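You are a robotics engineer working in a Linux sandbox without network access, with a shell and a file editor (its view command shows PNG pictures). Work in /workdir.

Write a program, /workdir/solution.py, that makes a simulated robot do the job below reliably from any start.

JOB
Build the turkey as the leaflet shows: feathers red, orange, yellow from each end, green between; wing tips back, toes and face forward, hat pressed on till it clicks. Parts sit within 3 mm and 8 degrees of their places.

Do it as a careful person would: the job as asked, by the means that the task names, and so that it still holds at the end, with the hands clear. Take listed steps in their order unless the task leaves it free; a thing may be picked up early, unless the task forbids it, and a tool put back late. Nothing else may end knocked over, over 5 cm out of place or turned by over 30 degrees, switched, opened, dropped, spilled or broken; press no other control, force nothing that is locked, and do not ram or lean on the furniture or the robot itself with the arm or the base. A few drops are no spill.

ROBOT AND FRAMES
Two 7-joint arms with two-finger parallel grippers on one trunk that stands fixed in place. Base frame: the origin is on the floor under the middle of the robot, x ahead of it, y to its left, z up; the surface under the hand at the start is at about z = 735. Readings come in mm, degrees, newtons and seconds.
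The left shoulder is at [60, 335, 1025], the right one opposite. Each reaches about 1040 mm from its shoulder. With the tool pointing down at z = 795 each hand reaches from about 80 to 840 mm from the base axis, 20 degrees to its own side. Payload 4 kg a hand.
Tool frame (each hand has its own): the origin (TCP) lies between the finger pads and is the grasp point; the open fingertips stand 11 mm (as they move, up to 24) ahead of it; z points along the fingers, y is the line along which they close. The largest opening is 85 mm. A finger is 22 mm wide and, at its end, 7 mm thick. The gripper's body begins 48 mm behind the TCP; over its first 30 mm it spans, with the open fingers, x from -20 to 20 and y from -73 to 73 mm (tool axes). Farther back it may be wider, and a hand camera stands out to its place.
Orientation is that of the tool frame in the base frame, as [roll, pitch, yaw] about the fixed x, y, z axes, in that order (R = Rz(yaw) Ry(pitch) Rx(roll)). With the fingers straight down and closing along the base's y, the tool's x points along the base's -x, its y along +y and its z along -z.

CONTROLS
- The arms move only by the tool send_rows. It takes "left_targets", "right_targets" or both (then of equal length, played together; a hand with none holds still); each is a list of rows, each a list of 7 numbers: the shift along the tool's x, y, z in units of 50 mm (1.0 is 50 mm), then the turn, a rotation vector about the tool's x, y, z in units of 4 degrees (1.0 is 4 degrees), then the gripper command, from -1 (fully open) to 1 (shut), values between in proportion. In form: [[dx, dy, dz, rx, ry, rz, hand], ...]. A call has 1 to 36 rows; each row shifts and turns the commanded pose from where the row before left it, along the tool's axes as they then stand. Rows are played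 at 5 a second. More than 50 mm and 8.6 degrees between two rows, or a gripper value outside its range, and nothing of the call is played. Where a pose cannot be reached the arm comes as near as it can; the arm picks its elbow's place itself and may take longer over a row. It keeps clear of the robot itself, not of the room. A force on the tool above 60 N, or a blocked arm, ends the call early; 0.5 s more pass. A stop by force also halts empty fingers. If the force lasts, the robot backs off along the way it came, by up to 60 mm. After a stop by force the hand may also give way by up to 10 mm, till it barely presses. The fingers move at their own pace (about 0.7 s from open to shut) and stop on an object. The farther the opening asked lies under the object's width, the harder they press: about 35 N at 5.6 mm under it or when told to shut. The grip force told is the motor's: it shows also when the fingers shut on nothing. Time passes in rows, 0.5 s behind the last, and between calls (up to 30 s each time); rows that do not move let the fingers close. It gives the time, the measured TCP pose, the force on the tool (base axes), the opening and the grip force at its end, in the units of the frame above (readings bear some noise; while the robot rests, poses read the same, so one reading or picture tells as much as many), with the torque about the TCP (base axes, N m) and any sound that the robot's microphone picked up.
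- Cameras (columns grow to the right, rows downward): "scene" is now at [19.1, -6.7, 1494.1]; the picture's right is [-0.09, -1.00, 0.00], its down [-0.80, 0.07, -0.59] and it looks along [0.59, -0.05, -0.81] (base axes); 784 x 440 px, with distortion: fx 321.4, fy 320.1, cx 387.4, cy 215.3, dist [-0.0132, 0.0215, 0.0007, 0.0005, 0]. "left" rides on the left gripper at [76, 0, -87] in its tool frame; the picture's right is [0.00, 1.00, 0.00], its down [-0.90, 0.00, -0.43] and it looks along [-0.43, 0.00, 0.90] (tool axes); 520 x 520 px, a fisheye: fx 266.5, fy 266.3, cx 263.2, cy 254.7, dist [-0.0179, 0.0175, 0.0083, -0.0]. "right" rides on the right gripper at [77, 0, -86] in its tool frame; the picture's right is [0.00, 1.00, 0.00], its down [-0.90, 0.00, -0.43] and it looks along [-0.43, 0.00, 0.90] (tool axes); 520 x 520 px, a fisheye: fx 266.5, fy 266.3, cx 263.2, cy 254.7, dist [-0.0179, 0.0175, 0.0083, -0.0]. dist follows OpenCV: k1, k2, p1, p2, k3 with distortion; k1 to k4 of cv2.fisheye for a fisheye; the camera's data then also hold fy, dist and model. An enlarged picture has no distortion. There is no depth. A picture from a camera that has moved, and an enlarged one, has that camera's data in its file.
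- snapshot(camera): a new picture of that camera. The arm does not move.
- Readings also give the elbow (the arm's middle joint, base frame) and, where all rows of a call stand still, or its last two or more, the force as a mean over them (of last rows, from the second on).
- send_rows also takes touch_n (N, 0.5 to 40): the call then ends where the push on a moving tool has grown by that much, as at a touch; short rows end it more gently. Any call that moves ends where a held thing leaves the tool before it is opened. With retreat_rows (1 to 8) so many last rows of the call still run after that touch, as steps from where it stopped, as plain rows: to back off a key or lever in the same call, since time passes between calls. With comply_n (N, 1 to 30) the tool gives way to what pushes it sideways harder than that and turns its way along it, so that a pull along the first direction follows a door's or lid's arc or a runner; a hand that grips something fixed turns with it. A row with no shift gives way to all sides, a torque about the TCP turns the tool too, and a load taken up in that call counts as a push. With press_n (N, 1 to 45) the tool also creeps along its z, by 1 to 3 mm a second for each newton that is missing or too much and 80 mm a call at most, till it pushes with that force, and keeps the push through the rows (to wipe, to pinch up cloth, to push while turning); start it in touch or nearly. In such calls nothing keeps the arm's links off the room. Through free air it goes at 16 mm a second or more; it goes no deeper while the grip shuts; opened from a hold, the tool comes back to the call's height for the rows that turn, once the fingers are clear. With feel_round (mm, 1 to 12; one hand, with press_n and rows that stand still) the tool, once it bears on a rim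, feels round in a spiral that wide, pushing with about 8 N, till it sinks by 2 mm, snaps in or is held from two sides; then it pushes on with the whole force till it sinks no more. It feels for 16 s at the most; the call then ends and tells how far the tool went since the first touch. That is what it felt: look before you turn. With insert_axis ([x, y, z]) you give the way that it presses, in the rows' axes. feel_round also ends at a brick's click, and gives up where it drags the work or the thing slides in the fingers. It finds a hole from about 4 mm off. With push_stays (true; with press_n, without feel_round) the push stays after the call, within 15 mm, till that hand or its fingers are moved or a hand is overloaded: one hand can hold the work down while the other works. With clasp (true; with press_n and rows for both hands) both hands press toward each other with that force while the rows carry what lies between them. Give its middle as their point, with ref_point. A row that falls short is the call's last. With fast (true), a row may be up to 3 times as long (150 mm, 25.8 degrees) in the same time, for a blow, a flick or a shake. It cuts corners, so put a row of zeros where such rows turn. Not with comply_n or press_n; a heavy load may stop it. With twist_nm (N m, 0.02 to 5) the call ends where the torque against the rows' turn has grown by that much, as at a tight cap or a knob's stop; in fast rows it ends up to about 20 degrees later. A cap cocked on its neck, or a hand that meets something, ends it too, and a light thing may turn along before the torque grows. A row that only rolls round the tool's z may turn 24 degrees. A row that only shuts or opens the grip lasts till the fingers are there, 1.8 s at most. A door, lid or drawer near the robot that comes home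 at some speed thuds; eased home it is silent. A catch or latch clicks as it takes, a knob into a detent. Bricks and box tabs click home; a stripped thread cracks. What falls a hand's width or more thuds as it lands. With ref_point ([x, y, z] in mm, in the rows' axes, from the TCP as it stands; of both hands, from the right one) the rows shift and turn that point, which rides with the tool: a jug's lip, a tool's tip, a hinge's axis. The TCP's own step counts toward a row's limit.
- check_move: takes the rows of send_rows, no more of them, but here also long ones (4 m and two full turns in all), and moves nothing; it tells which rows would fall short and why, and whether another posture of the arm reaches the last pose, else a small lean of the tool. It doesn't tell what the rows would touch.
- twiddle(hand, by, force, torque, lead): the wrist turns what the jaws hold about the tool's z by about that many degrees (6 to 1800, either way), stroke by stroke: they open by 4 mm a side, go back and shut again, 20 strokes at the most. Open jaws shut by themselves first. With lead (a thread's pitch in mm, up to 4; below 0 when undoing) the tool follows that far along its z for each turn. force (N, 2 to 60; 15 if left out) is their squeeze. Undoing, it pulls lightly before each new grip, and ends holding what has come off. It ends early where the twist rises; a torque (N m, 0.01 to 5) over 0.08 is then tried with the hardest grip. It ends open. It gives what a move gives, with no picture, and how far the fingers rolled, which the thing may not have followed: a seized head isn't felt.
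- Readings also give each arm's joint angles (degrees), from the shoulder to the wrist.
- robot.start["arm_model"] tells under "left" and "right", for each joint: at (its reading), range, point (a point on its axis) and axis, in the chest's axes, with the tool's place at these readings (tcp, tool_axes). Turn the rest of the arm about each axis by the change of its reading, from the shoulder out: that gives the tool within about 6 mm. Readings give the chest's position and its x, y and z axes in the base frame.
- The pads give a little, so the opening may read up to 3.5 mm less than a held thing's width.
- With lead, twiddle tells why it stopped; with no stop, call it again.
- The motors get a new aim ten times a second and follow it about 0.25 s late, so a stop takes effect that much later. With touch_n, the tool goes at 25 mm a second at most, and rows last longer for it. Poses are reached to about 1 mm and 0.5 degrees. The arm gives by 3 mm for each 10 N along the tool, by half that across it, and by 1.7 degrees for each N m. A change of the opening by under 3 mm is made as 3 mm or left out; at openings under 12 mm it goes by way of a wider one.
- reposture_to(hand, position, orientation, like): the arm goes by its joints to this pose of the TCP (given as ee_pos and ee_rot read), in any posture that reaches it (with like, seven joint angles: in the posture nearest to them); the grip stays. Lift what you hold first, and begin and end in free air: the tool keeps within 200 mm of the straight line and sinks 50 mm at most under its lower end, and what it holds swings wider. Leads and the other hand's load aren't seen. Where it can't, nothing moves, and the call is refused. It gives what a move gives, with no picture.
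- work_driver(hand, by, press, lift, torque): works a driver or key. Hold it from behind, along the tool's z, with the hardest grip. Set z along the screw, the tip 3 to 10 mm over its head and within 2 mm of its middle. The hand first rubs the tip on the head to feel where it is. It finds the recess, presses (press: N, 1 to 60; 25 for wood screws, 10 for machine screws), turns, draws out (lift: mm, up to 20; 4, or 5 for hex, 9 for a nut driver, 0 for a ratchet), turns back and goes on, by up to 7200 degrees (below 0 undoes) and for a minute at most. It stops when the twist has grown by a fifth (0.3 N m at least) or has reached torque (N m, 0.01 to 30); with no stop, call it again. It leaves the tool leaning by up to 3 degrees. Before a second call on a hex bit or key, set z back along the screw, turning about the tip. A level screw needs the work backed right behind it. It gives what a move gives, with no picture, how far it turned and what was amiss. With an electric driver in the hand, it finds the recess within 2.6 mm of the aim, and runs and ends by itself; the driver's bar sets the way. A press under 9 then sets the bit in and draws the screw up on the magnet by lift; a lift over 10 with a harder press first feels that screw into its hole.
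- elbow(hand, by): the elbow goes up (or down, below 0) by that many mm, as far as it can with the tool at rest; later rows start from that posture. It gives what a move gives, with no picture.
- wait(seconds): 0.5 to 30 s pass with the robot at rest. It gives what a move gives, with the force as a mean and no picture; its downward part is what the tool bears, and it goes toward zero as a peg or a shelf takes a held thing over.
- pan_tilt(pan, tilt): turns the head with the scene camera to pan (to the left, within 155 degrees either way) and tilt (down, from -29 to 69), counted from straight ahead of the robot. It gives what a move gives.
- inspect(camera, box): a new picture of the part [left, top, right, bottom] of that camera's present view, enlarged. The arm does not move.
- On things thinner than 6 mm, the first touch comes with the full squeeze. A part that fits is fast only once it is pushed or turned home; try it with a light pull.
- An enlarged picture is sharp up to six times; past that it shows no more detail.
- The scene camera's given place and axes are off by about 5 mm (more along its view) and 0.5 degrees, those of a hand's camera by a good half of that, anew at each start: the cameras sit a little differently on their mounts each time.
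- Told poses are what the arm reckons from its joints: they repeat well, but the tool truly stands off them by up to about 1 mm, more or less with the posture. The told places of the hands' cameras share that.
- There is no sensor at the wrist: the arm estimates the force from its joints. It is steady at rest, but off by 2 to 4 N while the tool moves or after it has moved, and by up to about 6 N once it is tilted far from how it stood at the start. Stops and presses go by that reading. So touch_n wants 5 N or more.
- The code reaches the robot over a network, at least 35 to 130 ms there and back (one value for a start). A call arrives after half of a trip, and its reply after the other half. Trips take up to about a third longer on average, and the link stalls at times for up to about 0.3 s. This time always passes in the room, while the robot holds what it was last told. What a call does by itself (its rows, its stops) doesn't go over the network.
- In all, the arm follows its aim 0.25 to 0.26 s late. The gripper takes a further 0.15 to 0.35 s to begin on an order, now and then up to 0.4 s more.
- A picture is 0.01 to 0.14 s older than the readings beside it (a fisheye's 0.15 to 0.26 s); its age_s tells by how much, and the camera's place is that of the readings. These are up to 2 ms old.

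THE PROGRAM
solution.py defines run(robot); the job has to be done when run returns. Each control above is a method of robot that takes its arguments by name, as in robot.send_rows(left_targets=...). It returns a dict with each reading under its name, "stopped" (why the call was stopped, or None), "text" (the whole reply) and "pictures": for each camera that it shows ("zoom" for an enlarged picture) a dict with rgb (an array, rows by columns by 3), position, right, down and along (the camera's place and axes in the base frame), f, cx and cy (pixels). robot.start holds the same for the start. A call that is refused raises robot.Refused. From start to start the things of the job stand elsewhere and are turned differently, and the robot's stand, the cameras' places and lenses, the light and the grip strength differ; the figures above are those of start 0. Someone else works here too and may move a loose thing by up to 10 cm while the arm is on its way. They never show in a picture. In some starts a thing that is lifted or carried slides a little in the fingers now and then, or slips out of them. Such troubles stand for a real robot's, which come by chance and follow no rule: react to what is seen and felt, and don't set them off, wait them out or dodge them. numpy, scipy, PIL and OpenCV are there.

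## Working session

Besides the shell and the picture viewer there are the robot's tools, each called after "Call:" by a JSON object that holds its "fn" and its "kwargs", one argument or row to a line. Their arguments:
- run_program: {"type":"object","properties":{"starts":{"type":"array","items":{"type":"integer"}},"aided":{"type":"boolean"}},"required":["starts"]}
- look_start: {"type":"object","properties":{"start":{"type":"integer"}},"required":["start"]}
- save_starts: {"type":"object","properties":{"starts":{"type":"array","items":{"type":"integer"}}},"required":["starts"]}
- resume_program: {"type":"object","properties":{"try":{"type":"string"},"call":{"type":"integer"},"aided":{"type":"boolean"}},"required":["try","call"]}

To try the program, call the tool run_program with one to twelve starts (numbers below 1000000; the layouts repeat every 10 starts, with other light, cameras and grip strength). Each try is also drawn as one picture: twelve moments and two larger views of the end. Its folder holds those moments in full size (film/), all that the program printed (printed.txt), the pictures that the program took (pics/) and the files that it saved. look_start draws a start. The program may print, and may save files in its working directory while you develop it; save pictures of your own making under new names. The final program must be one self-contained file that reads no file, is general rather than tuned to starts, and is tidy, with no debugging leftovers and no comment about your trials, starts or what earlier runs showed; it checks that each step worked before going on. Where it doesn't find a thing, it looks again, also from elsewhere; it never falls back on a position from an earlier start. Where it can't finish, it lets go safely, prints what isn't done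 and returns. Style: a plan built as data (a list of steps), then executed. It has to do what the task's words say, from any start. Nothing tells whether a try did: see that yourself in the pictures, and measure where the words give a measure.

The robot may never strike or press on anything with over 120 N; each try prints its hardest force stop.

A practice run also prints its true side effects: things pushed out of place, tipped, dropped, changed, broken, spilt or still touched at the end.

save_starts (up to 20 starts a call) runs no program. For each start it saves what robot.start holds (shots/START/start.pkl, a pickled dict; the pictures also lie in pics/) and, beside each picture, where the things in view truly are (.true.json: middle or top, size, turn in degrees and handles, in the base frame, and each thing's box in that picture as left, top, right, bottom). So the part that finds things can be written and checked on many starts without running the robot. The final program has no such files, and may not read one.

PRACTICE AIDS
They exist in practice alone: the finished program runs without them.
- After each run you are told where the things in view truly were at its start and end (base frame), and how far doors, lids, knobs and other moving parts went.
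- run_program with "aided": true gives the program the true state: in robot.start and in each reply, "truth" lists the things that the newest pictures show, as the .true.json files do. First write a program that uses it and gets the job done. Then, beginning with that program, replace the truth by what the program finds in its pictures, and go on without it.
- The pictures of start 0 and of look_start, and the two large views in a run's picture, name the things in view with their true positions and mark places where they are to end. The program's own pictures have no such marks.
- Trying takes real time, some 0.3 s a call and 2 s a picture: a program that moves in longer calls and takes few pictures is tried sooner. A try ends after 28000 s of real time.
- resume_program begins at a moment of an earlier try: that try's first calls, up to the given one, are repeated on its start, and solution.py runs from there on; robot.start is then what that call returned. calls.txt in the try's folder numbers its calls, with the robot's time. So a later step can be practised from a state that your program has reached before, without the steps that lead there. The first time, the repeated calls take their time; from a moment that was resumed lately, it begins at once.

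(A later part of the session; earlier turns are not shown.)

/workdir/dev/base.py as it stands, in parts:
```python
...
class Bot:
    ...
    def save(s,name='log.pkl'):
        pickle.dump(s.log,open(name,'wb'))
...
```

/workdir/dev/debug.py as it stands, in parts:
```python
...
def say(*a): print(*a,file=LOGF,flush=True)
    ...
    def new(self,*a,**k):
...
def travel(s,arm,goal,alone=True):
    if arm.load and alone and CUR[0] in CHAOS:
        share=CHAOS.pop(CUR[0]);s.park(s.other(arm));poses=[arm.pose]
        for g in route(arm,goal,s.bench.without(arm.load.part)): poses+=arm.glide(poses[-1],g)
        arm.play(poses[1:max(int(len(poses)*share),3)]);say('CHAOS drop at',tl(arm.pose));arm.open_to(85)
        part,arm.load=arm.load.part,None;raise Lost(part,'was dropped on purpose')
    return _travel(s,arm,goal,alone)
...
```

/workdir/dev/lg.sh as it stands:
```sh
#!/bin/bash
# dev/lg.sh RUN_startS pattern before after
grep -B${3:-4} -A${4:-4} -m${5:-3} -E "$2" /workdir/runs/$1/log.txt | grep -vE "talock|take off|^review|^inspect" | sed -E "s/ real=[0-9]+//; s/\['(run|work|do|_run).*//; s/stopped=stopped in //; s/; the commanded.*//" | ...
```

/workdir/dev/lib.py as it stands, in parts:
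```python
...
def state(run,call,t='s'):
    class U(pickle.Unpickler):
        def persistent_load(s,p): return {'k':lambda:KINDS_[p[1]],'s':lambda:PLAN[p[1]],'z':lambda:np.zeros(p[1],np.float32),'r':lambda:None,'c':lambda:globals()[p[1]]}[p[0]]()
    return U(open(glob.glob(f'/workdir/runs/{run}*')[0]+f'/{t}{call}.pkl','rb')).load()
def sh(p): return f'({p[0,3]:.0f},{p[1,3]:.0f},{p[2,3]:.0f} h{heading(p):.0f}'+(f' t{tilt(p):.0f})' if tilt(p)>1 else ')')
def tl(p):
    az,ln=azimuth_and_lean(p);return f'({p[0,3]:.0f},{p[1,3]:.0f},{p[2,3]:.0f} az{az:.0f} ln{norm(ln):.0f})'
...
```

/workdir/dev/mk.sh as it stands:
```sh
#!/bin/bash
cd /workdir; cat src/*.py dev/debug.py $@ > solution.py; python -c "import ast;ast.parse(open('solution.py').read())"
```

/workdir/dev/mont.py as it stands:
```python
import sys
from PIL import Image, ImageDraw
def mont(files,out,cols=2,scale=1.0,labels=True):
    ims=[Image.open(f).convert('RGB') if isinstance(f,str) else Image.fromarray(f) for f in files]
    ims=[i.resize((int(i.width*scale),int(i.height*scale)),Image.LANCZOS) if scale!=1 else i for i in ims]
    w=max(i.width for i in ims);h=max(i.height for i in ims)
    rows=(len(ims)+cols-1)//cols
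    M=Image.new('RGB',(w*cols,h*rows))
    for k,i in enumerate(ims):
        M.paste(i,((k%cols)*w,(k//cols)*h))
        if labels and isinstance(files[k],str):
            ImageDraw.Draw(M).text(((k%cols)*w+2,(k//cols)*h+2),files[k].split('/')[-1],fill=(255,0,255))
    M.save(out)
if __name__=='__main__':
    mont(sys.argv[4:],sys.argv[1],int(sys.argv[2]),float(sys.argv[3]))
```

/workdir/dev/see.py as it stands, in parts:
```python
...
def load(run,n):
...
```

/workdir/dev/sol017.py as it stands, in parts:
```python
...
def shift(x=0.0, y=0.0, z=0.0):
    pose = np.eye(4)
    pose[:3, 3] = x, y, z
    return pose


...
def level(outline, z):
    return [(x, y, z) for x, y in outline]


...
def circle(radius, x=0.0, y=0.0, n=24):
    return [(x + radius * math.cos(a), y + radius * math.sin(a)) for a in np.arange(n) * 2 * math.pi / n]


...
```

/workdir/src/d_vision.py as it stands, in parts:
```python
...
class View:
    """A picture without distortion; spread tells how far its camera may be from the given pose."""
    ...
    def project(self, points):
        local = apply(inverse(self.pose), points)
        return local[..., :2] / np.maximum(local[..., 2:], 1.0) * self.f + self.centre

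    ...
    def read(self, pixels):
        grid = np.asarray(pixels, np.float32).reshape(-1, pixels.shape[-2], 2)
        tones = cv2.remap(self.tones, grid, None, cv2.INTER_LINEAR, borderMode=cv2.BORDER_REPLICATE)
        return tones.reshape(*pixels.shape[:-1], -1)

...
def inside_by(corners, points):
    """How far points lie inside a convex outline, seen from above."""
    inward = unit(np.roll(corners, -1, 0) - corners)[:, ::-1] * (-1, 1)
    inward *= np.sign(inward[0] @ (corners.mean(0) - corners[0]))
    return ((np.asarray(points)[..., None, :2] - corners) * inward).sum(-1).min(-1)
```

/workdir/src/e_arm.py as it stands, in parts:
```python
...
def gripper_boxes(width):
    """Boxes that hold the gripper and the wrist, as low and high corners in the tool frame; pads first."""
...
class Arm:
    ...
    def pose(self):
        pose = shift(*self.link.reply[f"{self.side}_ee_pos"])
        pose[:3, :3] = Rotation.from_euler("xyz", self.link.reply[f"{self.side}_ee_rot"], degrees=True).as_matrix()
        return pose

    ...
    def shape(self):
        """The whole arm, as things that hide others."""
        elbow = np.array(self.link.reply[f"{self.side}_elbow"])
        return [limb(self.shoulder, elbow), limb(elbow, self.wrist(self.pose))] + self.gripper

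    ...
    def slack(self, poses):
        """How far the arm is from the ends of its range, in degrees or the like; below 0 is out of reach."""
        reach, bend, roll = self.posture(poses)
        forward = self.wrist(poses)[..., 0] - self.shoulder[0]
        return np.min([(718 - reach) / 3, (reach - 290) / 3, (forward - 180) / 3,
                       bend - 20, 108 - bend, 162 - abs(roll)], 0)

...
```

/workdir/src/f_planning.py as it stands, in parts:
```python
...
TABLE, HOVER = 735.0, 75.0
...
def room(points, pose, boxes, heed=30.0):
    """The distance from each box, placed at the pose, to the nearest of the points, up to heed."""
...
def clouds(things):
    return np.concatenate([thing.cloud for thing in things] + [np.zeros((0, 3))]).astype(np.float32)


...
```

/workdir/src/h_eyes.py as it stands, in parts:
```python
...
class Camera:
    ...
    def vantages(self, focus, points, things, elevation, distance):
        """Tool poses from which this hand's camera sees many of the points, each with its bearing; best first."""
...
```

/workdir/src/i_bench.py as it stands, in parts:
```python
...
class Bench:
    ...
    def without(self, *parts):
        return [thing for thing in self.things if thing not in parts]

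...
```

```bash
cd /workdir && cat > dev/x_chaos.py <<'EOF'

MOST_SETBACKS=14
_run2=run
def run(robot):
    rng=np.random.default_rng(int(abs(robot.start['left_ee_pos'][0]*10))+SEED)
    for names in NAMES: CHAOS[str(rng.choice(names))]=float(rng.choice([0.0,0.15,rng.uniform(0.2,0.8)]))
    say('chaos',CHAOS)
    _run2(robot)
_p2=print
def print(*a,**k):
    if 'file' in k or not str(a[0]).startswith('Setback'): _p2(*a,**k)
    elif sys.exc_info()[1] and not isinstance(sys.exc_info()[1],Setback): say('EXC',traceback.format_exc()[-900:])
EOF
cat > dev/x_1.py <<'EOF'
SEED=2;NAMES=[['feather 1','feather 7','feather 2'],['feather 6','feather 3','feather 5','feather 4'],['right foot','left foot','body'],['right wing','left wing','collar'],['head','hat']]
EOF
sed -i 's/max(int(len(poses)\*share),3)/max(int(len(poses)*share),4)/' dev/debug.py
dev/mk.sh dev/x_chaos.py dev/x_1.py
```

```text
(no output)
```

Call:
{"fn": "run_program", "kwargs": {
  "starts": [10,11,12,14]
}}

```text
start 10: the program ran to its end; ended at 1137 s after 479 calls; force stops 0; side effects: turkey wing0 is still touched; picture: runs/025_start10/film.png
truly, at the start (base frame, mm): log slice middle [613.0, -93.0, 768.0], turned -92.0 degrees; tail block middle [709.0, 172.0, 789.0], turned -75.0 degrees; tail feather middle [567.0, 117.0, 788.0], turned -109.0 degrees; tail feather middle [613.0, 77.0, 788.0], turned -109.0 degrees; tail feather middle [552.0, 75.0, 788.0], turned -109.0 degrees; tail feather middle [598.0, 36.0, 788.0], turned -109.0 degrees; tail feather middle [641.0, 161.0, 788.0], turned -109.0 degrees; tail feather middle [581.0, 158.0, 788.0], turned -109.0 degrees; tail feather middle [627.0, 119.0, 788.0], turned -109.0 degrees; turkey foot middle [670.0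, -230.0, 740.0], turned 65.0 degrees; leg bead middle [904.0, -368.0, 744.0], turned 94.0 degrees; turkey wing middle [526.0, -227.0, 751.0], turned 126.0 degrees; turkey foot middle [707.0, -429.0, 740.0], turned -26.0 degrees; leg bead middle [466.0, -225.0, 744.0], turned -2.0 degrees; turkey wing middle [635.0, -283.0, 751.0], turned -18.0 degrees; turkey body middle [433.0, -39.0, 774.0], turned 108.0 degrees
truly, at the end (base frame, mm): log slice middle [389.0, 32.0, 768.0], turned -100.0 degrees; tail block middle [434.0, 23.0, 799.0], turned 79.0 degrees; tail feather middle [418.0, -57.0, 831.0], turned 79.0 degrees; tail feather middle [445.0, 85.0, 859.0], turned 79.0 degrees; tail feather middle [427.0, -11.0, 878.0], turned 79.0 degrees; tail feather middle [434.0, 23.0, 885.0], turned 79.0 degrees; tail feather middle [440.0, 58.0, 878.0], turned 79.0 degrees; tail feather middle [422.0, -39.0, 859.0], turned -101.0 degrees; tail feather middle [449.0, 103.0, 831.0], turned 79.0 degrees; turkey foot middle [361.0, 54.0, 762.0], turned -100.0 degrees; leg bead middle [368.0, 19.0, 776.0], turned 4.0 degrees; turkey wing middle [391.0, -81.0, 766.0], turned 119.0 degrees; turkey foot middle [356.0, 20.0, 762.0], turned -100.0 degrees; leg bead middle [374.0, 52.0, 776.0], turned 90.0 degrees; turkey wing middle [377.0, -1.0, 812.0], turned -11.0 degrees; turkey body middle [372.0, 36.0, 824.0], turned -101.0 degrees
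Not done: right wing, collar, head, hat.

start 11: the program ran to its end; ended at 1733 s after 761 calls; force stops 0; side effects: none; picture: runs/025_start11/film.png
truly, at the start (base frame, mm): log slice middle [632.0, 39.0, 768.0], turned -80.0 degrees; tail block middle [797.0, 352.0, 789.0], turned -90.0 degrees; tail feather middle [479.0, 272.0, 788.0], turned -119.0 degrees; tail feather middle [517.0, 225.0, 788.0], turned -119.0 degrees; tail feather middle [458.0, 233.0, 788.0], turned -119.0 degrees; tail feather middle [496.0, 187.0, 788.0], turned -119.0 degrees; tail feather middle [560.0, 303.0, 788.0], turned -119.0 degrees; tail feather middle [500.0, 310.0, 788.0], turned -119.0 degrees; tail feather middle [538.0, 264.0, 788.0], turned -119.0 degrees; turkey foot middle [574.0, -118.0, 740.0], turned -126.0 degrees; leg bead middle [501.0, -34.0, 744.0], turned -157.0 degrees; turkey wing middle [721.0, -130.0, 751.0], turned 151.0 degrees; turkey foot middle [584.0, -236.0, 740.0], turned -150.0 degrees; leg bead middle [608.0, -351.0, 744.0], turned -167.0 degrees; turkey wing middle [502.0, -182.0, 751.0], turned 126.0 degrees; turkey body middle [470.0, 85.0, 774.0], turned 22.0 degrees
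truly, at the end (base frame, mm): log slice middle [337.0, -180.0, 768.0], turned -138.0 degrees; tail block middle [373.0, -209.0, 802.0], turned 42.0 degrees; tail feather middle [315.0, -259.0, 845.0], turned -138.0 degrees; tail feather middle [331.0, -244.0, 870.0], turned -138.0 degrees; tail feather middle [355.0, -225.0, 885.0], turned 42.0 degrees; tail feather middle [383.0, -199.0, 887.0], turned 42.0 degrees; tail feather middle [407.0, -178.0, 875.0], turned 42.0 degrees; tail feather middle [425.0, -161.0, 853.0], turned 42.0 degrees; tail feather middle [592.0, 12.0, 738.0], turned 148.0 degrees; turkey foot middle [574.0, -118.0, 740.0], turned -126.0 degrees; leg bead middle [326.0, 77.0, 744.0], turned -123.0 degrees; turkey wing middle [723.0, -130.0, 751.0], turned 154.0 degrees; turkey foot middle [584.0, -236.0, 740.0], turned -150.0 degrees; leg bead middle [608.0, -351.0, 744.0], turned -167.0 degrees; turkey wing middle [300.0, 201.0, 751.0], turned 125.0 degrees; turkey body middle [470.0, 85.0, 774.0], turned 22.0 degrees
Not done: feather 7, right foot, left foot, right bead, left bead, body, right wing, left wing, collar, head, hat.

start 12: the program ran to its end; ended at 586 s after 188 calls; force stops 0; side effects: none; picture: runs/025_start12/film.png
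truly, at the start (base frame, mm): log slice middle [668.0, 42.0, 768.0], turned 82.0 degrees; tail block middle [745.0, 223.0, 789.0], turned -74.0 degrees; tail feather middle [573.0, 281.0, 788.0], turned -97.0 degrees; tail feather middle [626.0, 253.0, 788.0], turned -97.0 degrees; tail feather middle [568.0, 237.0, 788.0], turned -97.0 degrees; tail feather middle [621.0, 209.0, 788.0], turned -97.0 degrees; tail feather middle [637.0, 340.0, 788.0], turned -97.0 degrees; tail feather middle [578.0, 325.0, 788.0], turned -97.0 degrees; tail feather middle [631.0, 296.0, 788.0], turned -97.0 degrees; turkey foot middle [471.0, -155.0, 740.0], turned -178.0 degrees; leg bead middle [536.0, -147.0, 744.0], turned 1.0 degrees; turkey wing middle [794.0, -288.0, 751.0], turned -21.0 degrees; turkey foot middle [679.0, -256.0, 740.0], turned 62.0 degrees; leg bead middle [917.0, -130.0, 744.0], turned 69.0 degrees; turkey wing middle [692.0, -339.0, 751.0], turned 44.0 degrees; turkey body middle [613.0, -146.0, 774.0], turned -110.0 degrees
truly, at the end (base frame, mm): log slice middle [310.0, 522.0, 768.0], turned 32.0 degrees; tail block middle [745.0, 223.0, 789.0], turned -74.0 degrees; tail feather middle [573.0, 283.0, 788.0], turned -97.0 degrees; tail feather middle [626.0, 254.0, 788.0], turned -97.0 degrees; tail feather middle [568.0, 240.0, 788.0], turned -97.0 degrees; tail feather middle [621.0, 211.0, 788.0], turned -97.0 degrees; tail feather middle [637.0, 342.0, 788.0], turned -97.0 degrees; tail feather middle [579.0, 327.0, 788.0], turned -97.0 degrees; tail feather middle [632.0, 298.0, 788.0], turned -97.0 degrees; turkey foot middle [475.0, -272.0, 740.0], turned -178.0 degrees; leg bead middle [536.0, -147.0, 744.0], turned 1.0 degrees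; turkey wing middle [794.0, -288.0, 751.0], turned -21.0 degrees; turkey foot middle [679.0, -256.0, 740.0], turned 62.0 degrees; leg bead middle [917.0, -130.0, 744.0], turned 69.0 degrees; turkey wing middle [692.0, -339.0, 751.0], turned 44.0 degrees; turkey body middle [613.0, -146.0, 774.0], turned -110.0 degrees
Stopped: the log slice is nowhere to be seen.
Not done: log slice, tail block, feather 1, feather 7, feather 2, feather 6, feather 3, feather 5, feather 4, right foot, left foot, right bead, left bead, body, right wing, left wing, collar, head, hat.

start 14: the program ran to its end; ended at 1757 s after 706 calls; force stops 0; side effects: none; picture: runs/025_start14/film.png
truly, at the start (base frame, mm): log slice middle [623.0, -74.0, 768.0], turned -109.0 degrees; tail block middle [732.0, 288.0, 789.0], turned -93.0 degrees; tail feather middle [450.0, 184.0, 788.0], turned -56.0 degrees; tail feather middle [509.0, 197.0, 788.0], turned -56.0 degrees; tail feather middle [475.0, 147.0, 788.0], turned -56.0 degrees; tail feather middle [534.0, 160.0, 788.0], turned -56.0 degrees; tail feather middle [461.0, 270.0, 788.0], turned -56.0 degrees; tail feather middle [426.0, 221.0, 788.0], turned -56.0 degrees; tail feather middle [485.0, 233.0, 788.0], turned -56.0 degrees; turkey foot middle [545.0, -226.0, 740.0], turned 101.0 degrees; leg bead middle [637.0, -419.0, 744.0], turned 132.0 degrees; turkey wing middle [444.0, -55.0, 751.0], turned 97.0 degrees; turkey foot middle [699.0, -357.0, 740.0], turned 163.0 degrees; leg bead middle [551.0, -352.0, 744.0], turned 153.0 degrees; turkey wing middle [632.0, -260.0, 751.0], turned -161.0 degrees; turkey body middle [467.0, -394.0, 774.0], turned 90.0 degrees
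truly, at the end (base frame, mm): log slice middle [451.0, -110.0, 768.0], turned -119.0 degrees; tail block middle [491.0, -133.0, 799.0], turned -120.0 degrees; tail feather middle [451.0, -204.0, 831.0], turned 60.0 degrees; tail feather middle [460.0, -187.0, 859.0], turned 60.0 degrees; tail feather middle [474.0, -163.0, 878.0], turned 60.0 degrees; tail feather middle [492.0, -133.0, 885.0], turned 60.0 degrees; tail feather middle [508.0, -102.0, 878.0], turned -120.0 degrees; tail feather middle [523.0, -78.0, 859.0], turned -120.0 degrees; tail feather middle [532.0, -62.0, 831.0], turned -120.0 degrees; turkey foot middle [432.0, -80.0, 762.0], turned -118.0 degrees; leg bead middle [427.0, -116.0, 776.0], turned -92.0 degrees; turkey wing middle [464.0, -77.0, 812.0], turned -31.0 degrees; turkey foot middle [416.0, -109.0, 762.0], turned 62.0 degrees; leg bead middle [444.0, -86.0, 776.0], turned -109.0 degrees; turkey wing middle [428.0, -137.0, 812.0], turned -31.0 degrees; turkey body middle [436.0, -101.0, 824.0], turned -121.0 degrees
Stopped: the head is nowhere to be seen.
Not done: head, hat.
```

```bash
cd /workdir; dev/lg.sh 025_start12 "SETBACK" 8 8 1; echo ------; grep -E "^chaos|CHAOS|SETBACK|HANDOVER|DRAG|TAP|EXC|no leg|PUT DOWN|STOW" runs/025_start10/log.txt | sed -E "s/ real=[0-9]+//; s/\['(run|work|do|_run).*//" | cut -c1-190
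```

```text
  locate v4 collar (487,40,735 h81) moved [0.7 5.1 0. ] 0deg s=0.78 r=0.65 
  measure v5 part [-0.7  0.4  0.8  0.1 -0.9  0.1] s=0.60/0.12
  push short=-0.1 F=[ 1.5 -0.1  2.1] w=41.5 off=[ 0.6 -0.7  0.1  0.1  0.1  0.1]
 leg log slice (668,35,735 h82) -> (410,-50,735 h-112) l c=0.8 w=42 (686,33,783 az172 ln10) (393,-43,783 az-22 ln10) cpu=1 call 39
  locate v6 log slice (666,41,735 h82) moved [-1.4  6.4 -0.3] 1deg s=0.81 r=0.65 
    call 47 send_rows row 12 (left hand): the held thing left the tool
SETBACK the log slice slipped out of the fingers call 48 t=106 
RECOVER call 48 t=106
 guesses v 8 log slice [] call 60 t=116
    call 61 send_rows stopped=None ['heard: thud']
 guesses v 9 log slice [] call 62 t=126
 guesses v 10 log slice [] call 64 t=133
 guesses v 11 log slice [] call 66 t=138
 guesses v 12 log slice [] call 69 t=147
------
chaos {'feather 2': 0.15, 'feather 5': 0.6405529501402314, 'body': 0.6009423604465702, 'right wing': 0.0, 'hat': 0.5644075903241959}
CHAOS drop at (613,84,908 az70 ln35)
SETBACK the orange feather was dropped on purpose call 107 t=253 
CHAOS drop at (523,109,963 az76 ln3)
SETBACK the yellow feather was dropped on purpose call 180 t=401 
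  HANDOVER (531,-132,832 az-76 ln47) (519,-68,868 az-174 ln47)
CHAOS drop at (392,-170,1041 az-69 ln0)
SETBACK the body was dropped on purpose call 379 t=887 
CHAOS drop at (513,-210,881 az126 ln11)
SETBACK the wing was dropped on purpose call 427 t=1007 
SETBACK there is no free way for the right arm call 479 t=1137 
  PUT DOWN right call 479 t=1137
SETBACK there is no free way for the right arm call 479 t=1137 
  PUT DOWN right call 479 t=1137
SETBACK there is no free way for the right arm call 479 t=1137 
  PUT DOWN right call 479 t=1137
SETBACK there is no free way for the right arm call 479 t=1137 
  PUT DOWN right call 479 t=1137
SETBACK there is no free way for the right arm call 479 t=1137 
  PUT DOWN right call 479 t=1137
SETBACK there is no free way for the right arm call 479 t=1137 
  PUT DOWN right call 479 t=1137
SETBACK there is no free way for the right arm call 479 t=1137 
  PUT DOWN right call 479 t=1137
SETBACK there is no free way for the right arm call 479 t=1137 
  PUT DOWN right call 479 t=1137
SETBACK there is no free way for the right arm call 479 t=1137 
  PUT DOWN right call 479 t=1137
SETBACK there is no free way for the right arm call 479 t=1137 
  PUT DOWN right call 479 t=1137
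SETBACK there is no free way for the right arm call 479 t=1137 
  PUT DOWN right call 479 t=1137
SETBACK there is no free way for the right arm call 479 t=1137 
  PUT DOWN right call 479 t=1137
SETBACK there is no free way for the right arm call 479 t=1137 
```

```bash
cd /workdir && for s in 11 14; do echo ---- $s; grep -E "^chaos|CHAOS|SETBACK|HANDOVER|DRAG|TAP|EXC|no leg|PUT DOWN|STOW" runs/025_start$s/log.txt | sed -E "s/ real=[0-9]+//; s/\['(run|work|do|_run).*//" | cut -c1-170; done
```

```text
---- 11
chaos {'feather 7': 0.0, 'feather 5': 0.15, 'left foot': 0.15, 'right wing': 0.0, 'hat': 0.15}
SETBACK the left arm met something call 51 t=122 
  PUT DOWN left call 51 t=122
CHAOS drop at (542,266,908 az-118 ln24)
SETBACK the red feather was dropped on purpose call 140 t=319 
CHAOS drop at (562,304,961 az61 ln10)
SETBACK the yellow feather was dropped on purpose call 227 t=498 
SETBACK the left arm met something call 335 t=769 
SETBACK the jaws did not shut squarely on the yellow feather call 365 t=830 
 no leg red feather (537,196,738 h131 t90) cpu=4
  DRAG left (567,225,764 az90 ln20) [  20.8 -118.2    0. ]
  HANDOVER (672,-34,847 az-50 ln25) (628,34,853 az-0 ln65)
SETBACK the jaws did not shut squarely on the red feather call 408 t=934 
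  PUT DOWN right call 411 t=945
SETBACK the yellow feather is not where it was seen call 432 t=992 
  HANDOVER (628,-31,835 az-130 ln45) (672,31,865 az-180 ln45)
SETBACK the red feather has shifted too far in the fingers call 479 t=1090 
  PUT DOWN left call 479 t=1090
SETBACK the yellow feather is not where it was seen call 511 t=1166 
SETBACK the red feather has shifted too far in the fingers call 563 t=1284 
  PUT DOWN left call 563 t=1284
  HANDOVER (290,-28,919 az73 ln66) (310,28,961 az21 ln28)
SETBACK the red feather has shifted too far in the fingers call 663 t=1496 
  PUT DOWN left call 663 t=1496
SETBACK the left arm fell short call 691 t=1569 
  STOW left [28.9, 49.0, -5.4, 68.3, -18.2, 66.7, 103.5]
SETBACK the red feather has shifted too far in the fingers call 702 t=1588 
  PUT DOWN left call 702 t=1588
SETBACK the red feather has shifted too far in the fingers call 731 t=1658 
  PUT DOWN left call 731 t=1658
SETBACK the red feather slipped out of the fingers call 759 t=1727 
---- 14
chaos {'feather 7': 0.25020156949774514, 'feather 5': 0.0, 'left foot': 0.0, 'left wing': 0.0, 'head': 0.0}
SETBACK the wing has shifted too far in the fingers call 22 t=44 
  PUT DOWN right call 22 t=44
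CHAOS drop at (487,230,943 az123 ln25)
SETBACK the red feather was dropped on purpose call 94 t=202 
CHAOS drop at (462,269,914 az123 ln10)
SETBACK the yellow feather was dropped on purpose call 181 t=388 
CHAOS drop at (692,-372,868 az-107 ln0)
SETBACK the foot was dropped on purpose call 283 t=600 
  HANDOVER (414,68,849 az7 ln66) (436,32,851 az-31 ln28)
CHAOS drop at (612,-267,890 az-161 ln11)
SETBACK the wing was dropped on purpose call 439 t=986 
SETBACK the jaws did not shut squarely on the collar call 510 t=1139 
CHAOS drop at (831,-276,886 az-169 ln20)
SETBACK the head was dropped on purpose call 552 t=1236 
EXC Traceback (most recent call last):
```

```bash
cd /workdir && grep -E "guesses|examine" runs/025_start12/log.txt | grep -v "\[\]" | cut -c1-150 | head; python - <<'EOF'
exec(open('/workdir/dev/lib.py').read())
for f in sorted(glob.glob('runs/025_start12/v*.pkl'))[7:36]:
    d=pickle.load(open(f,'rb'));jpg,pose,ff,c,sp=d['views'][0];im=cv2.imdecode(jpg,1)
    v=View(np.zeros(im.shape,np.float32),pose,ff,c);p=v.project(np.array([310,522,757.]))
    if (p>-50).all() and (p<np.array(im.shape[1::-1])+50).all(): print(f[-8:],d['tag'],p,im.shape)
EOF
grep -A14 EXC runs/025_start14/log.txt | cut -c1-170 | head -40
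```

```text
v008.pkl guesses [ 35.06 913.71] (1001, 1748, 3)
v031.pkl guesses [ 34.99 913.83] (1001, 1748, 3)
EXC Traceback (most recent call last):
  File "solution.py", line 2356, in run
    amiss = builder.work()
  File "solution.py", line 2340, in work
    self.do(step)
    ~~~~~~~^^^^^^
  File "solution.py", line 2389, in new
    try: r=old(self,*a,**k)
           ~~~^^^^^^^^^^^^^
  File "solution.py", line 2389, in new
    try: r=old(self,*a,**k)
           ~~~^^^^^^^^^^^^^
  File "solution.py", line 2389, in new
    try: r=old(self,*a,**k)
           ~~~^^^^^^^^^^^^^
```

```bash
cd /workdir && sed -n '/def vantages/,$p' src/h_eyes.py; cat > dev/t_dbg.py <<'EOF'
exec(open('/workdir/dev/lib.py').read())
B=state('025_start12',48,'r');b=B.bench;print(b.mat,b.last_loss)
spots = np.array([(x, y, TABLE) for x in range(330, 1000, 190) for y in range(-660, 500, 190)], float)
for spot in spots[inside_by(b.mat, spots) > -20]:
    arm,v=B.vantages(spot, spot + level(circle(40, n=8) + circle(100, n=16), 25), 70, 330)
    if not v: print('none',spot)
EOF
python dev/t_dbg.py; grep -E "guesses|examine|CHAOS" runs/025_start14/log.txt | grep -A60 "(831" | grep -v "\[\]" | cut -c1-150 | head -12; python dev/see.py 025_start12 "8" 1 0.6 raw; cp dev/m.png dev/m1.png; n=$(grep -A3 "head was dropped" runs/025_start14/log.txt | grep -oE "guesses v [0-9]+" | head -1 | cut -d' ' -f3); echo $n; grep -A8 "head was dropped" runs/025_start14/log.txt | cut -c1-120
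```

```text
    def vantages(self, focus, points, things, elevation, distance):
        """Tool poses from which this hand's camera sees many of the points, each with its bearing; best first."""
        arm, around, found = self.arm, clouds(things), []
        hand = gripper_boxes(FULL_WIDTH)
        for bearing, roll in itertools.product(range(0, 360, 20), range(0, 360, 30)):
            outward = apply(turn(z=bearing) @ turn(y=-elevation), X)
            tool = turn(z=bearing) @ turn(y=min(max(70 - elevation, 0), 45)) @ turn(z=roll) @ DOWN
            eye = focus + distance * outward
            tool = shift(*eye - apply(tool, self.mount[:3, 3])) @ tool
            sight = -outward @ tool[:3, :3]
            if sight @ self.mount[:3, 2] < 0.88 or sight[0] < -0.4 or arm.slack(tool) < 3:
                continue
            if min(room(around, tool, hand).min(), height(tool, hand).min()) > 25:
                seen = trace(eye, unit(points - eye), things)[0] > norm(points - eye) - 1
                found.append((seen.mean() - 0.2 * math.exp(-arm.slack(tool) / 15), bearing, tool))
        return [vantage[1:] for vantage in sorted(found, key=lambda vantage: -vantage[0])]


def hue_of(feather, view, scene):
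    """Where a feather's colour lies on the way from red over orange and yellow to green."""
    pixels = view.project(feather.cloud)
    own = pixels[cast(view, pixels, scene)[1] == scene.index(feather)]
    _, red, yellow = np.median(view.read(own if len(own) else pixels), 0)
    return math.atan2(yellow, red)
[[ 247.56 -545.08]
 [1058.08 -547.93]
 [1061.52  431.44]
 [ 251.    434.29]] [585.75  31.67 803.5 ]
CHAOS drop at (831,-276,886 az-169 ln20)
 guesses v 101 head ['(821,-150,748 h-176 t79)'] call 574 t=1282 real=1346
 examine v 102 head (821,-150,748 h-176 t79) -> None 0.31 call 578 t=1294 real=1357
 guesses v 103 head ['(851,-112,748 h-79 t79)', '(809,28,753 h-9 t85)', '(816,-133,747 h-173 t70)'] call 580 t=1304 real=1366
 examine v 104 head (809,28,753 h-9 t85) -> None 0.12 call 584 t=1317 real=1377
 guesses v 105 head ['(823,-153,747 h97 t70)'] call 587 t=1328 real=1386
 guesses v 109 head ['(840,-179,748 h-27 t79)'] call 595 t=1359 real=1414
 examine v 110 head (840,-179,748 h-27 t79) -> None 0.24 call 599 t=1373 real=1427
 guesses v 116 head ['(815,176,795 h-57 t180)'] call 612 t=1425 real=1476
 examine v 117 head (815,176,795 h-57 t180) -> None 0.08 call 616 t=1437 real=1487
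 guesses v 120 head ['(396,-160,770 h156 t79)'] call 623 t=1465 real=1515
 examine v 121 head (396,-160,770 h156 t79) -> None 0.15 call 627 t=1480 real=1534

SETBACK the head was dropped on purpose call 552 t=1236 real=1305 ['run', 'run', 'work', 'do', 'build_in', 'bring', 'tra
RECOVER call 552 t=1236 real=1305
review v 98 []
inspect v 99 [] call 568 t=1269 real=1332
    talock:0.74/0.5 feer 1:0.72/0.4 feer 7:0.70/0.4 feer 2:0.72/0.4 feer 6:0.66/0.6 feer 3:0.72/0.3 feer 5:0.74/0.4 feer
 guesses v 100 head [] call 572 t=1269 real=1338
 guesses v 101 head ['(821,-150,748 h-176 t79)'] call 574 t=1282 real=1346
 examine v 102 head (821,-150,748 h-176 t79) -> None 0.31 call 578 t=1294 real=1357
 guesses v 103 head ['(851,-112,748 h-79 t79)', '(809,28,753 h-9 t85)', '(816,-133,747 h-173 t70)'] call 580 t=1304 real
```

```bash
cd /workdir && python dev/see.py 025_start14 "102,110" 4 0.62
```

```text
(no output)
```

View /workdir/dev/m.png

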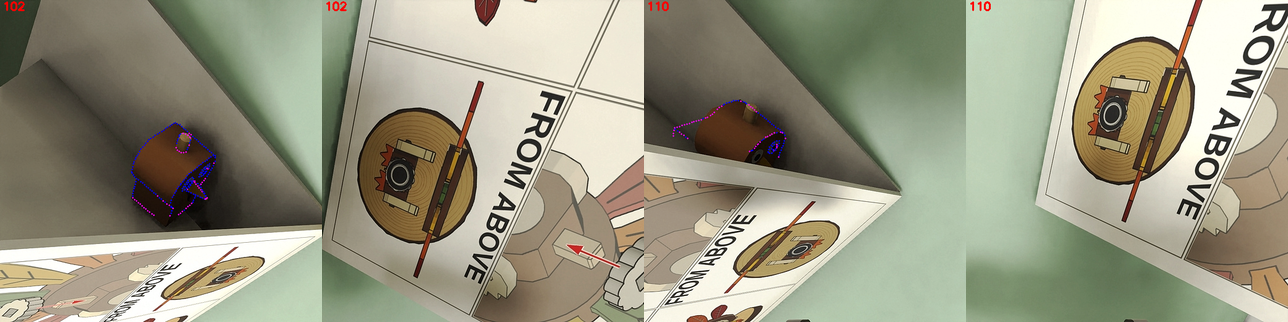

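View /workdir/dev/m1.png

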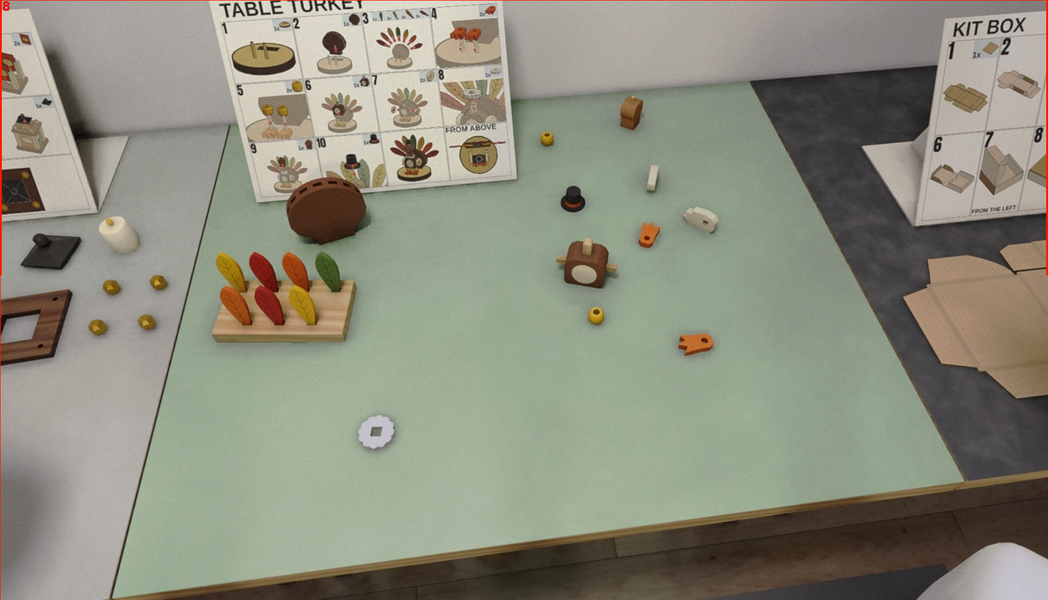

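```bash
cd /workdir && sed -n '44,63p' runs/025_start12/calls.txt | cut -c1-200; ls runs/025_start12/film runs/025_start12/pics | head -40 | tr '\n' ' '
```

```text
44 97.7 s send_rows
45 99.7 s send_rows
46 101.7 s send_rows
47 104.4 s send_rows
48 106.0 s wait
49 107.7 s send_rows
50 112.5 s send_rows
51 113.3 s reposture_to
52 115.5 s reposture_to
53 115.6 s inspect
54 115.7 s inspect
55 115.8 s inspect
56 116.0 s inspect
57 116.9 s inspect
58 117.1 s inspect
59 117.2 s inspect
60 117.3 s inspect
61 126.0 s send_rows
62 126.1 s inspect
63 132.6 s send_rows
runs/025_start12/film: 00_0s.png 01_27s.png 02_51s.png 03_78s.png 04_104s.png 05_143s.png 06_176s.png 07_233s.png 08_307s.png 09_390s.png 10_494s.png 11_586s.png  runs/025_start12/pics: 000_left.json 000_left.png 000_right.json 000_right.png 000_scene.json 000_scene.png 005_scene.json 005_scene.png 006_zoom.json 006_zoom.png 007_zoom.json 007_zoom.png 008_zoom.json 008_zoom.png 009_zoom.json 009_zoom.png 012_zoom.json 012_zoom.png 016_zoom.json 016_zoom.png 018_zoom.json 018_zoom.png 027_zoom.json 027_zoom.png 028_zoom.json 
```

```bash
cd /workdir && python -c "
from PIL import Image
import glob
d='runs/025_start12/'
fs=[d+'film/04_104s.png',d+'film/05_143s.png']+[d+f'pics/{n}_zoom.png' for n in ('053','054','055','056')]
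ims=[Image.open(f).convert('RGB') for f in fs];print([i.size for i in ims])
W=Image.new('RGB',(1280,360+190))
for k,i in enumerate(ims[:2]): W.paste(i.resize((640,360)),(640*k,0))
for k,i in enumerate(ims[2:]): W.paste(i.resize((320,190)),(320*k,360))
W.save('dev/m.png')"
```

```text
Traceback (most recent call last):
  File "<string>", line 6, in <module>
    ims=[Image.open(f).convert('RGB') for f in fs];print([i.size for i in ims])
         ~~~~~~~~~~^^^
FileNotFoundError: [Errno 2] No such file or directory: 'runs/025_start12/pics/053_zoom.png'
```

View /workdir/dev/m.png

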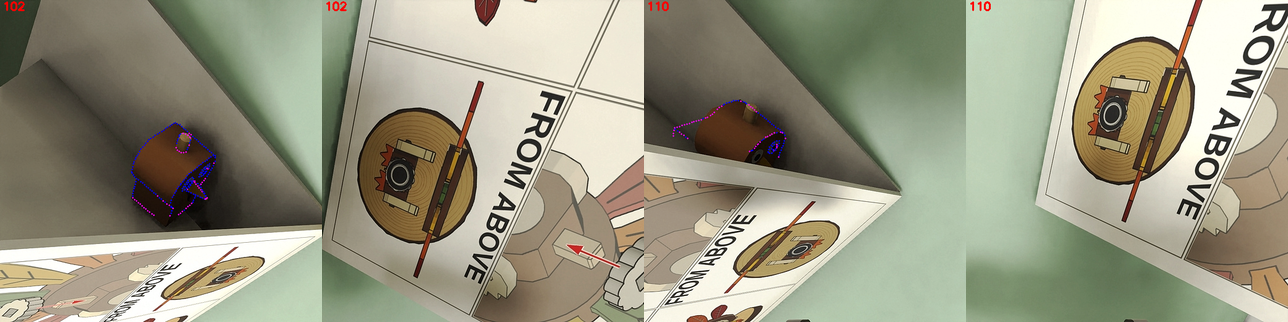

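```bash
cd /workdir && python -c "
from PIL import Image
d='runs/025_start12/'
fs=[d+'film/04_104s.png',d+'film/05_143s.png']
ims=[Image.open(f).convert('RGB') for f in fs]
W=Image.new('RGB',(1440,404))
for k,i in enumerate(ims): W.paste(i.resize((720,404)),(720*k,0))
W.save('dev/m.png')"
```

```text
(no output)
```

View /workdir/dev/m.png

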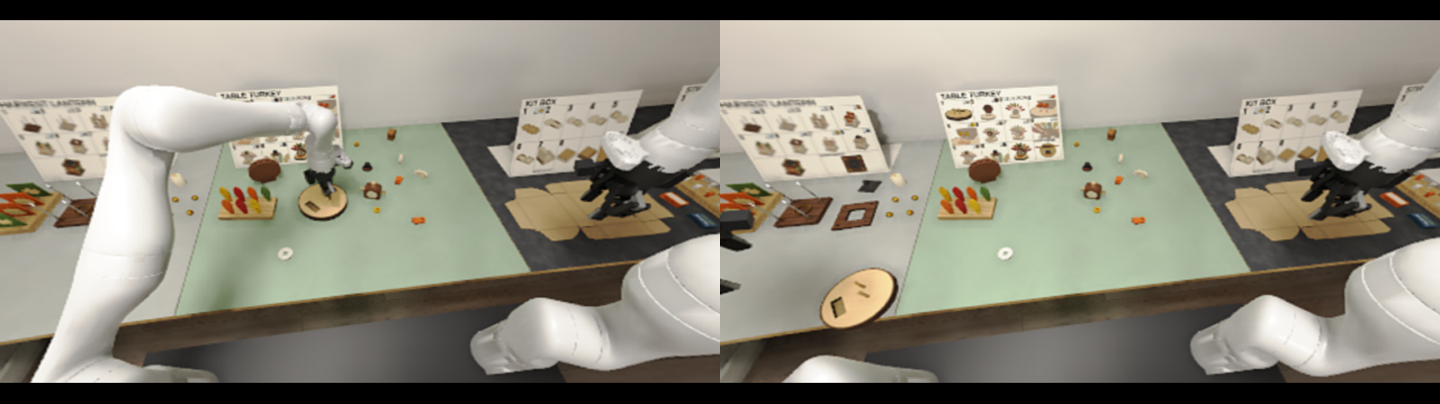

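```bash
cd /workdir && dev/lg.sh 025_start11 "SETBACK the left arm met" 7 5 2; echo; dev/lg.sh 025_start10 "no free way" 9 0 1
```

```text
  locate v4 wing (509,-193,735 h36) moved [-3.6  4.3  0. ] 0deg s=0.64 r=0.57 
  measure v5 part [ 0.3  0.5 -0.5  0.2 -1.  -0.6] s=0.64/0.01
  push short=0.5 F=[ 0.  -1.3  4. ] w=11.9 off=[-0.3  0.7 -0.6  0.1 -0.3  0.2]
 leg log slice (637,31,735 h-81) -> (430,-90,735 h-117) l c=0.4 w=42 (619,28,783 az-171 ln0) (414,-82,783 az153 ln0) cpu=1 call 42
  locate v6 log slice (630,39,735 h-81) moved [-6.4  7.7  0.1] 0deg s=0.84 r=0.71 
SETBACK the left arm met something call 51 t=122 
RECOVER call 51 t=122
  PUT DOWN left call 51 t=122
    call 54 send_rows row 15 (left hand): the force on the tool changed by as much as was asked
== log slice call 64 t=148
--
  misfit [-0.   0.5  0.5]
== feather 7 call 324 t=728
 leg red feather (519,239,770 h95 t110) -> feather 7 rl c=2.1 w=12.0 (524,234,789 az4 ln18) (520,-11,855 az-116 ln26) cpu=3 call 324
  locate v69 red feather (537,195,738 h131 t90) moved [ 10.1 -21.4 -16.1] 41deg s=0.48 r=0.10 
 leg red feather (537,195,738 h131 t90) -> (650,48,738 h0 t90) l c=6.3 w=27.8 (588,239,762 az-139 ln10) (650,-19,762 az90 ln10) cpu=4 call 328
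  locate v70 red feather (536,194,738 h131 t90) moved [-1.8 -0.5  0.3] 0deg s=0.52 r=0.33 
    call 335 send_rows row 12 (left hand): the force on the tool changed by as much as was asked
SETBACK the left arm met something call 335 t=769 
RECOVER call 335 t=769
 guesses v 73 yellow feather ['(620,203,738 h-161 t90)'] call 354 t=800

  measure v81 part [ 1.4 -0.3 -0.6 -0.  -0.2  0.6] s=0.55/0.00/0.61 log [-0.5  0.4 -0.5  0.4] s=0.86/0.88/0.80
  measure v82 part [-0.1 -0.2  0.9  0.1  3.5  0.2] s=0.68/0.18/0.41 log [ 0.   0.3 -0.1 -0.3] s=0.88/0.89/0.71
  push short=-0.1 F=[ 1.5 -2.1 -1.1] w=12.0 off=[-0.7  0.1  1.3  0.1  3.6 -0.3]
  measure v83 part [ 0.7  0.8 -0.8  2.2  0.2 -0.3] s=0.73/0.27/0.50 log [ 0.7 -0.5  0.3  0.1] s=0.90/0.90/0.74
  misfit [0.2 0.4 1.1]
== right wing call 471 t=1103
 leg wing (382,-100,742 h-92 t90) -> (566,-88,741 h12 t90) r c=8.5 w=33.0 (399,-96,763 az-61 ln40) (550,-84,762 az90 ln40) cpu=8 call 471
  locate v84 wing (383,-101,741 h-101 t90) moved [ 0.7 -0.4 -0.5] 0deg s=0.62 r=0.52 
SETBACK there is no free way for the right arm call 479 t=1137 
```

```bash
cd /workdir && sed -n '43,52p' runs/025_start11/calls.txt | tr '\n' ';'; grep -E "^SETBACK the left arm met" runs/025_start11/log.txt | cut -c40-260; cat > dev/t_dbg.py <<'EOF'
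exec(open('/workdir/dev/lib.py').read())
B=state('025_start11',51,'r');a=B.arms[0];print(tl(a.pose),a.force,a.width,a.link.reply['text'][:300],a.link.reply['left_joint angles'])
for t in B.bench.things:
    d=cKDTree(t.cloud).query(a.load.part.cloud)[0].min() if t is not a.load.part else 999
    if d<60: print(t.kind.name,sh(t.pose),d)
B=state('025_start10',479,'r');a=B.arms[1];print(tl(a.pose),a.force,a.width,a.slack(a.pose))
T=B.bench.without(a.load.part);P=clouds(T)
print(room(P,a.pose,gripper_boxes(33)))
for dz in (10,20,40,60,100,150): print(dz,room(P,shift(z=dz)@a.pose,gripper_boxes(33)).min(),room(P,a.pose@shift(z=-dz),gripper_boxes(33)).min(),a.slack(shift(z=dz)@a.pose),a.slack(a.pose@shift(z=-dz)))
EOF
python dev/t_dbg.py; python dev/see.py 025_start11 "69,70" 2 0.8
```

```text
43 100.5 s send_rows;44 105.7 s send_rows;45 105.7 s inspect;46 107.3 s send_rows;47 111.8 s send_rows;48 113.8 s send_rows;49 115.8 s send_rows;50 121.2 s send_rows;51 122.5 s send_rows;52 129.6 s send_rows; 51 t=122 real=110 ['run', 'work', 'do', 'lay_log', 'bring', 'travel', 'travel', 'move']
 335 t=769 real=696 ['work', 'do', 'build_in', 'bring', 'pick', 'take', 'move']
(416,-83,802 az153 ln0) [-2.6  4.3 16.7] 42.1 time_s: 122.5
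left_ee_pos: [416.2, -83.4, 801.8]
left_ee_rot: [179.8, -0.4, -27.0]
left_contact_force: [-2.6, 4.3, 16.7]
left_mean force: [-2.62, 4.09, 16.46]
left_moment: [-0.53, -0.38, -0.08]
left_width: 42.1
left_finger_force: 36.0
left_joint angles: [52.0, 46.3, 5.0, 84.3, -4.8, 49.2, -18.4]
lef [52.0, 46.3, 5.0, 84.3, -4.8, 49.2, -18.4]
foot (585,-127,735 h-127) 41.16147490845952
(399,-96,787 az-62 ln40) [-0.4 -1.4 -2. ] 32.8 23.343545958699984
[21.11 30.   23.5  30.   15.03 30.   16.87 30.    7.42 25.16 12.37 29.88  7.84 11.99 30.   30.   30.   30.   30.   30.  ]
10 1.3281435 7.415416 24.34569451082438 24.74146996281685
20 0.4552555 9.7864065 25.380850293173175 26.170487086727995
40 0.0 15.847961 27.54490952400552 29.111201846140517
60 0.0 15.976714 29.82455875488732 30.835547642078524
100 0.0 30.0 34.68291189948192 32.89080188375081
150 20.265453 30.0 41.19342995809389 34.76729667169211
```

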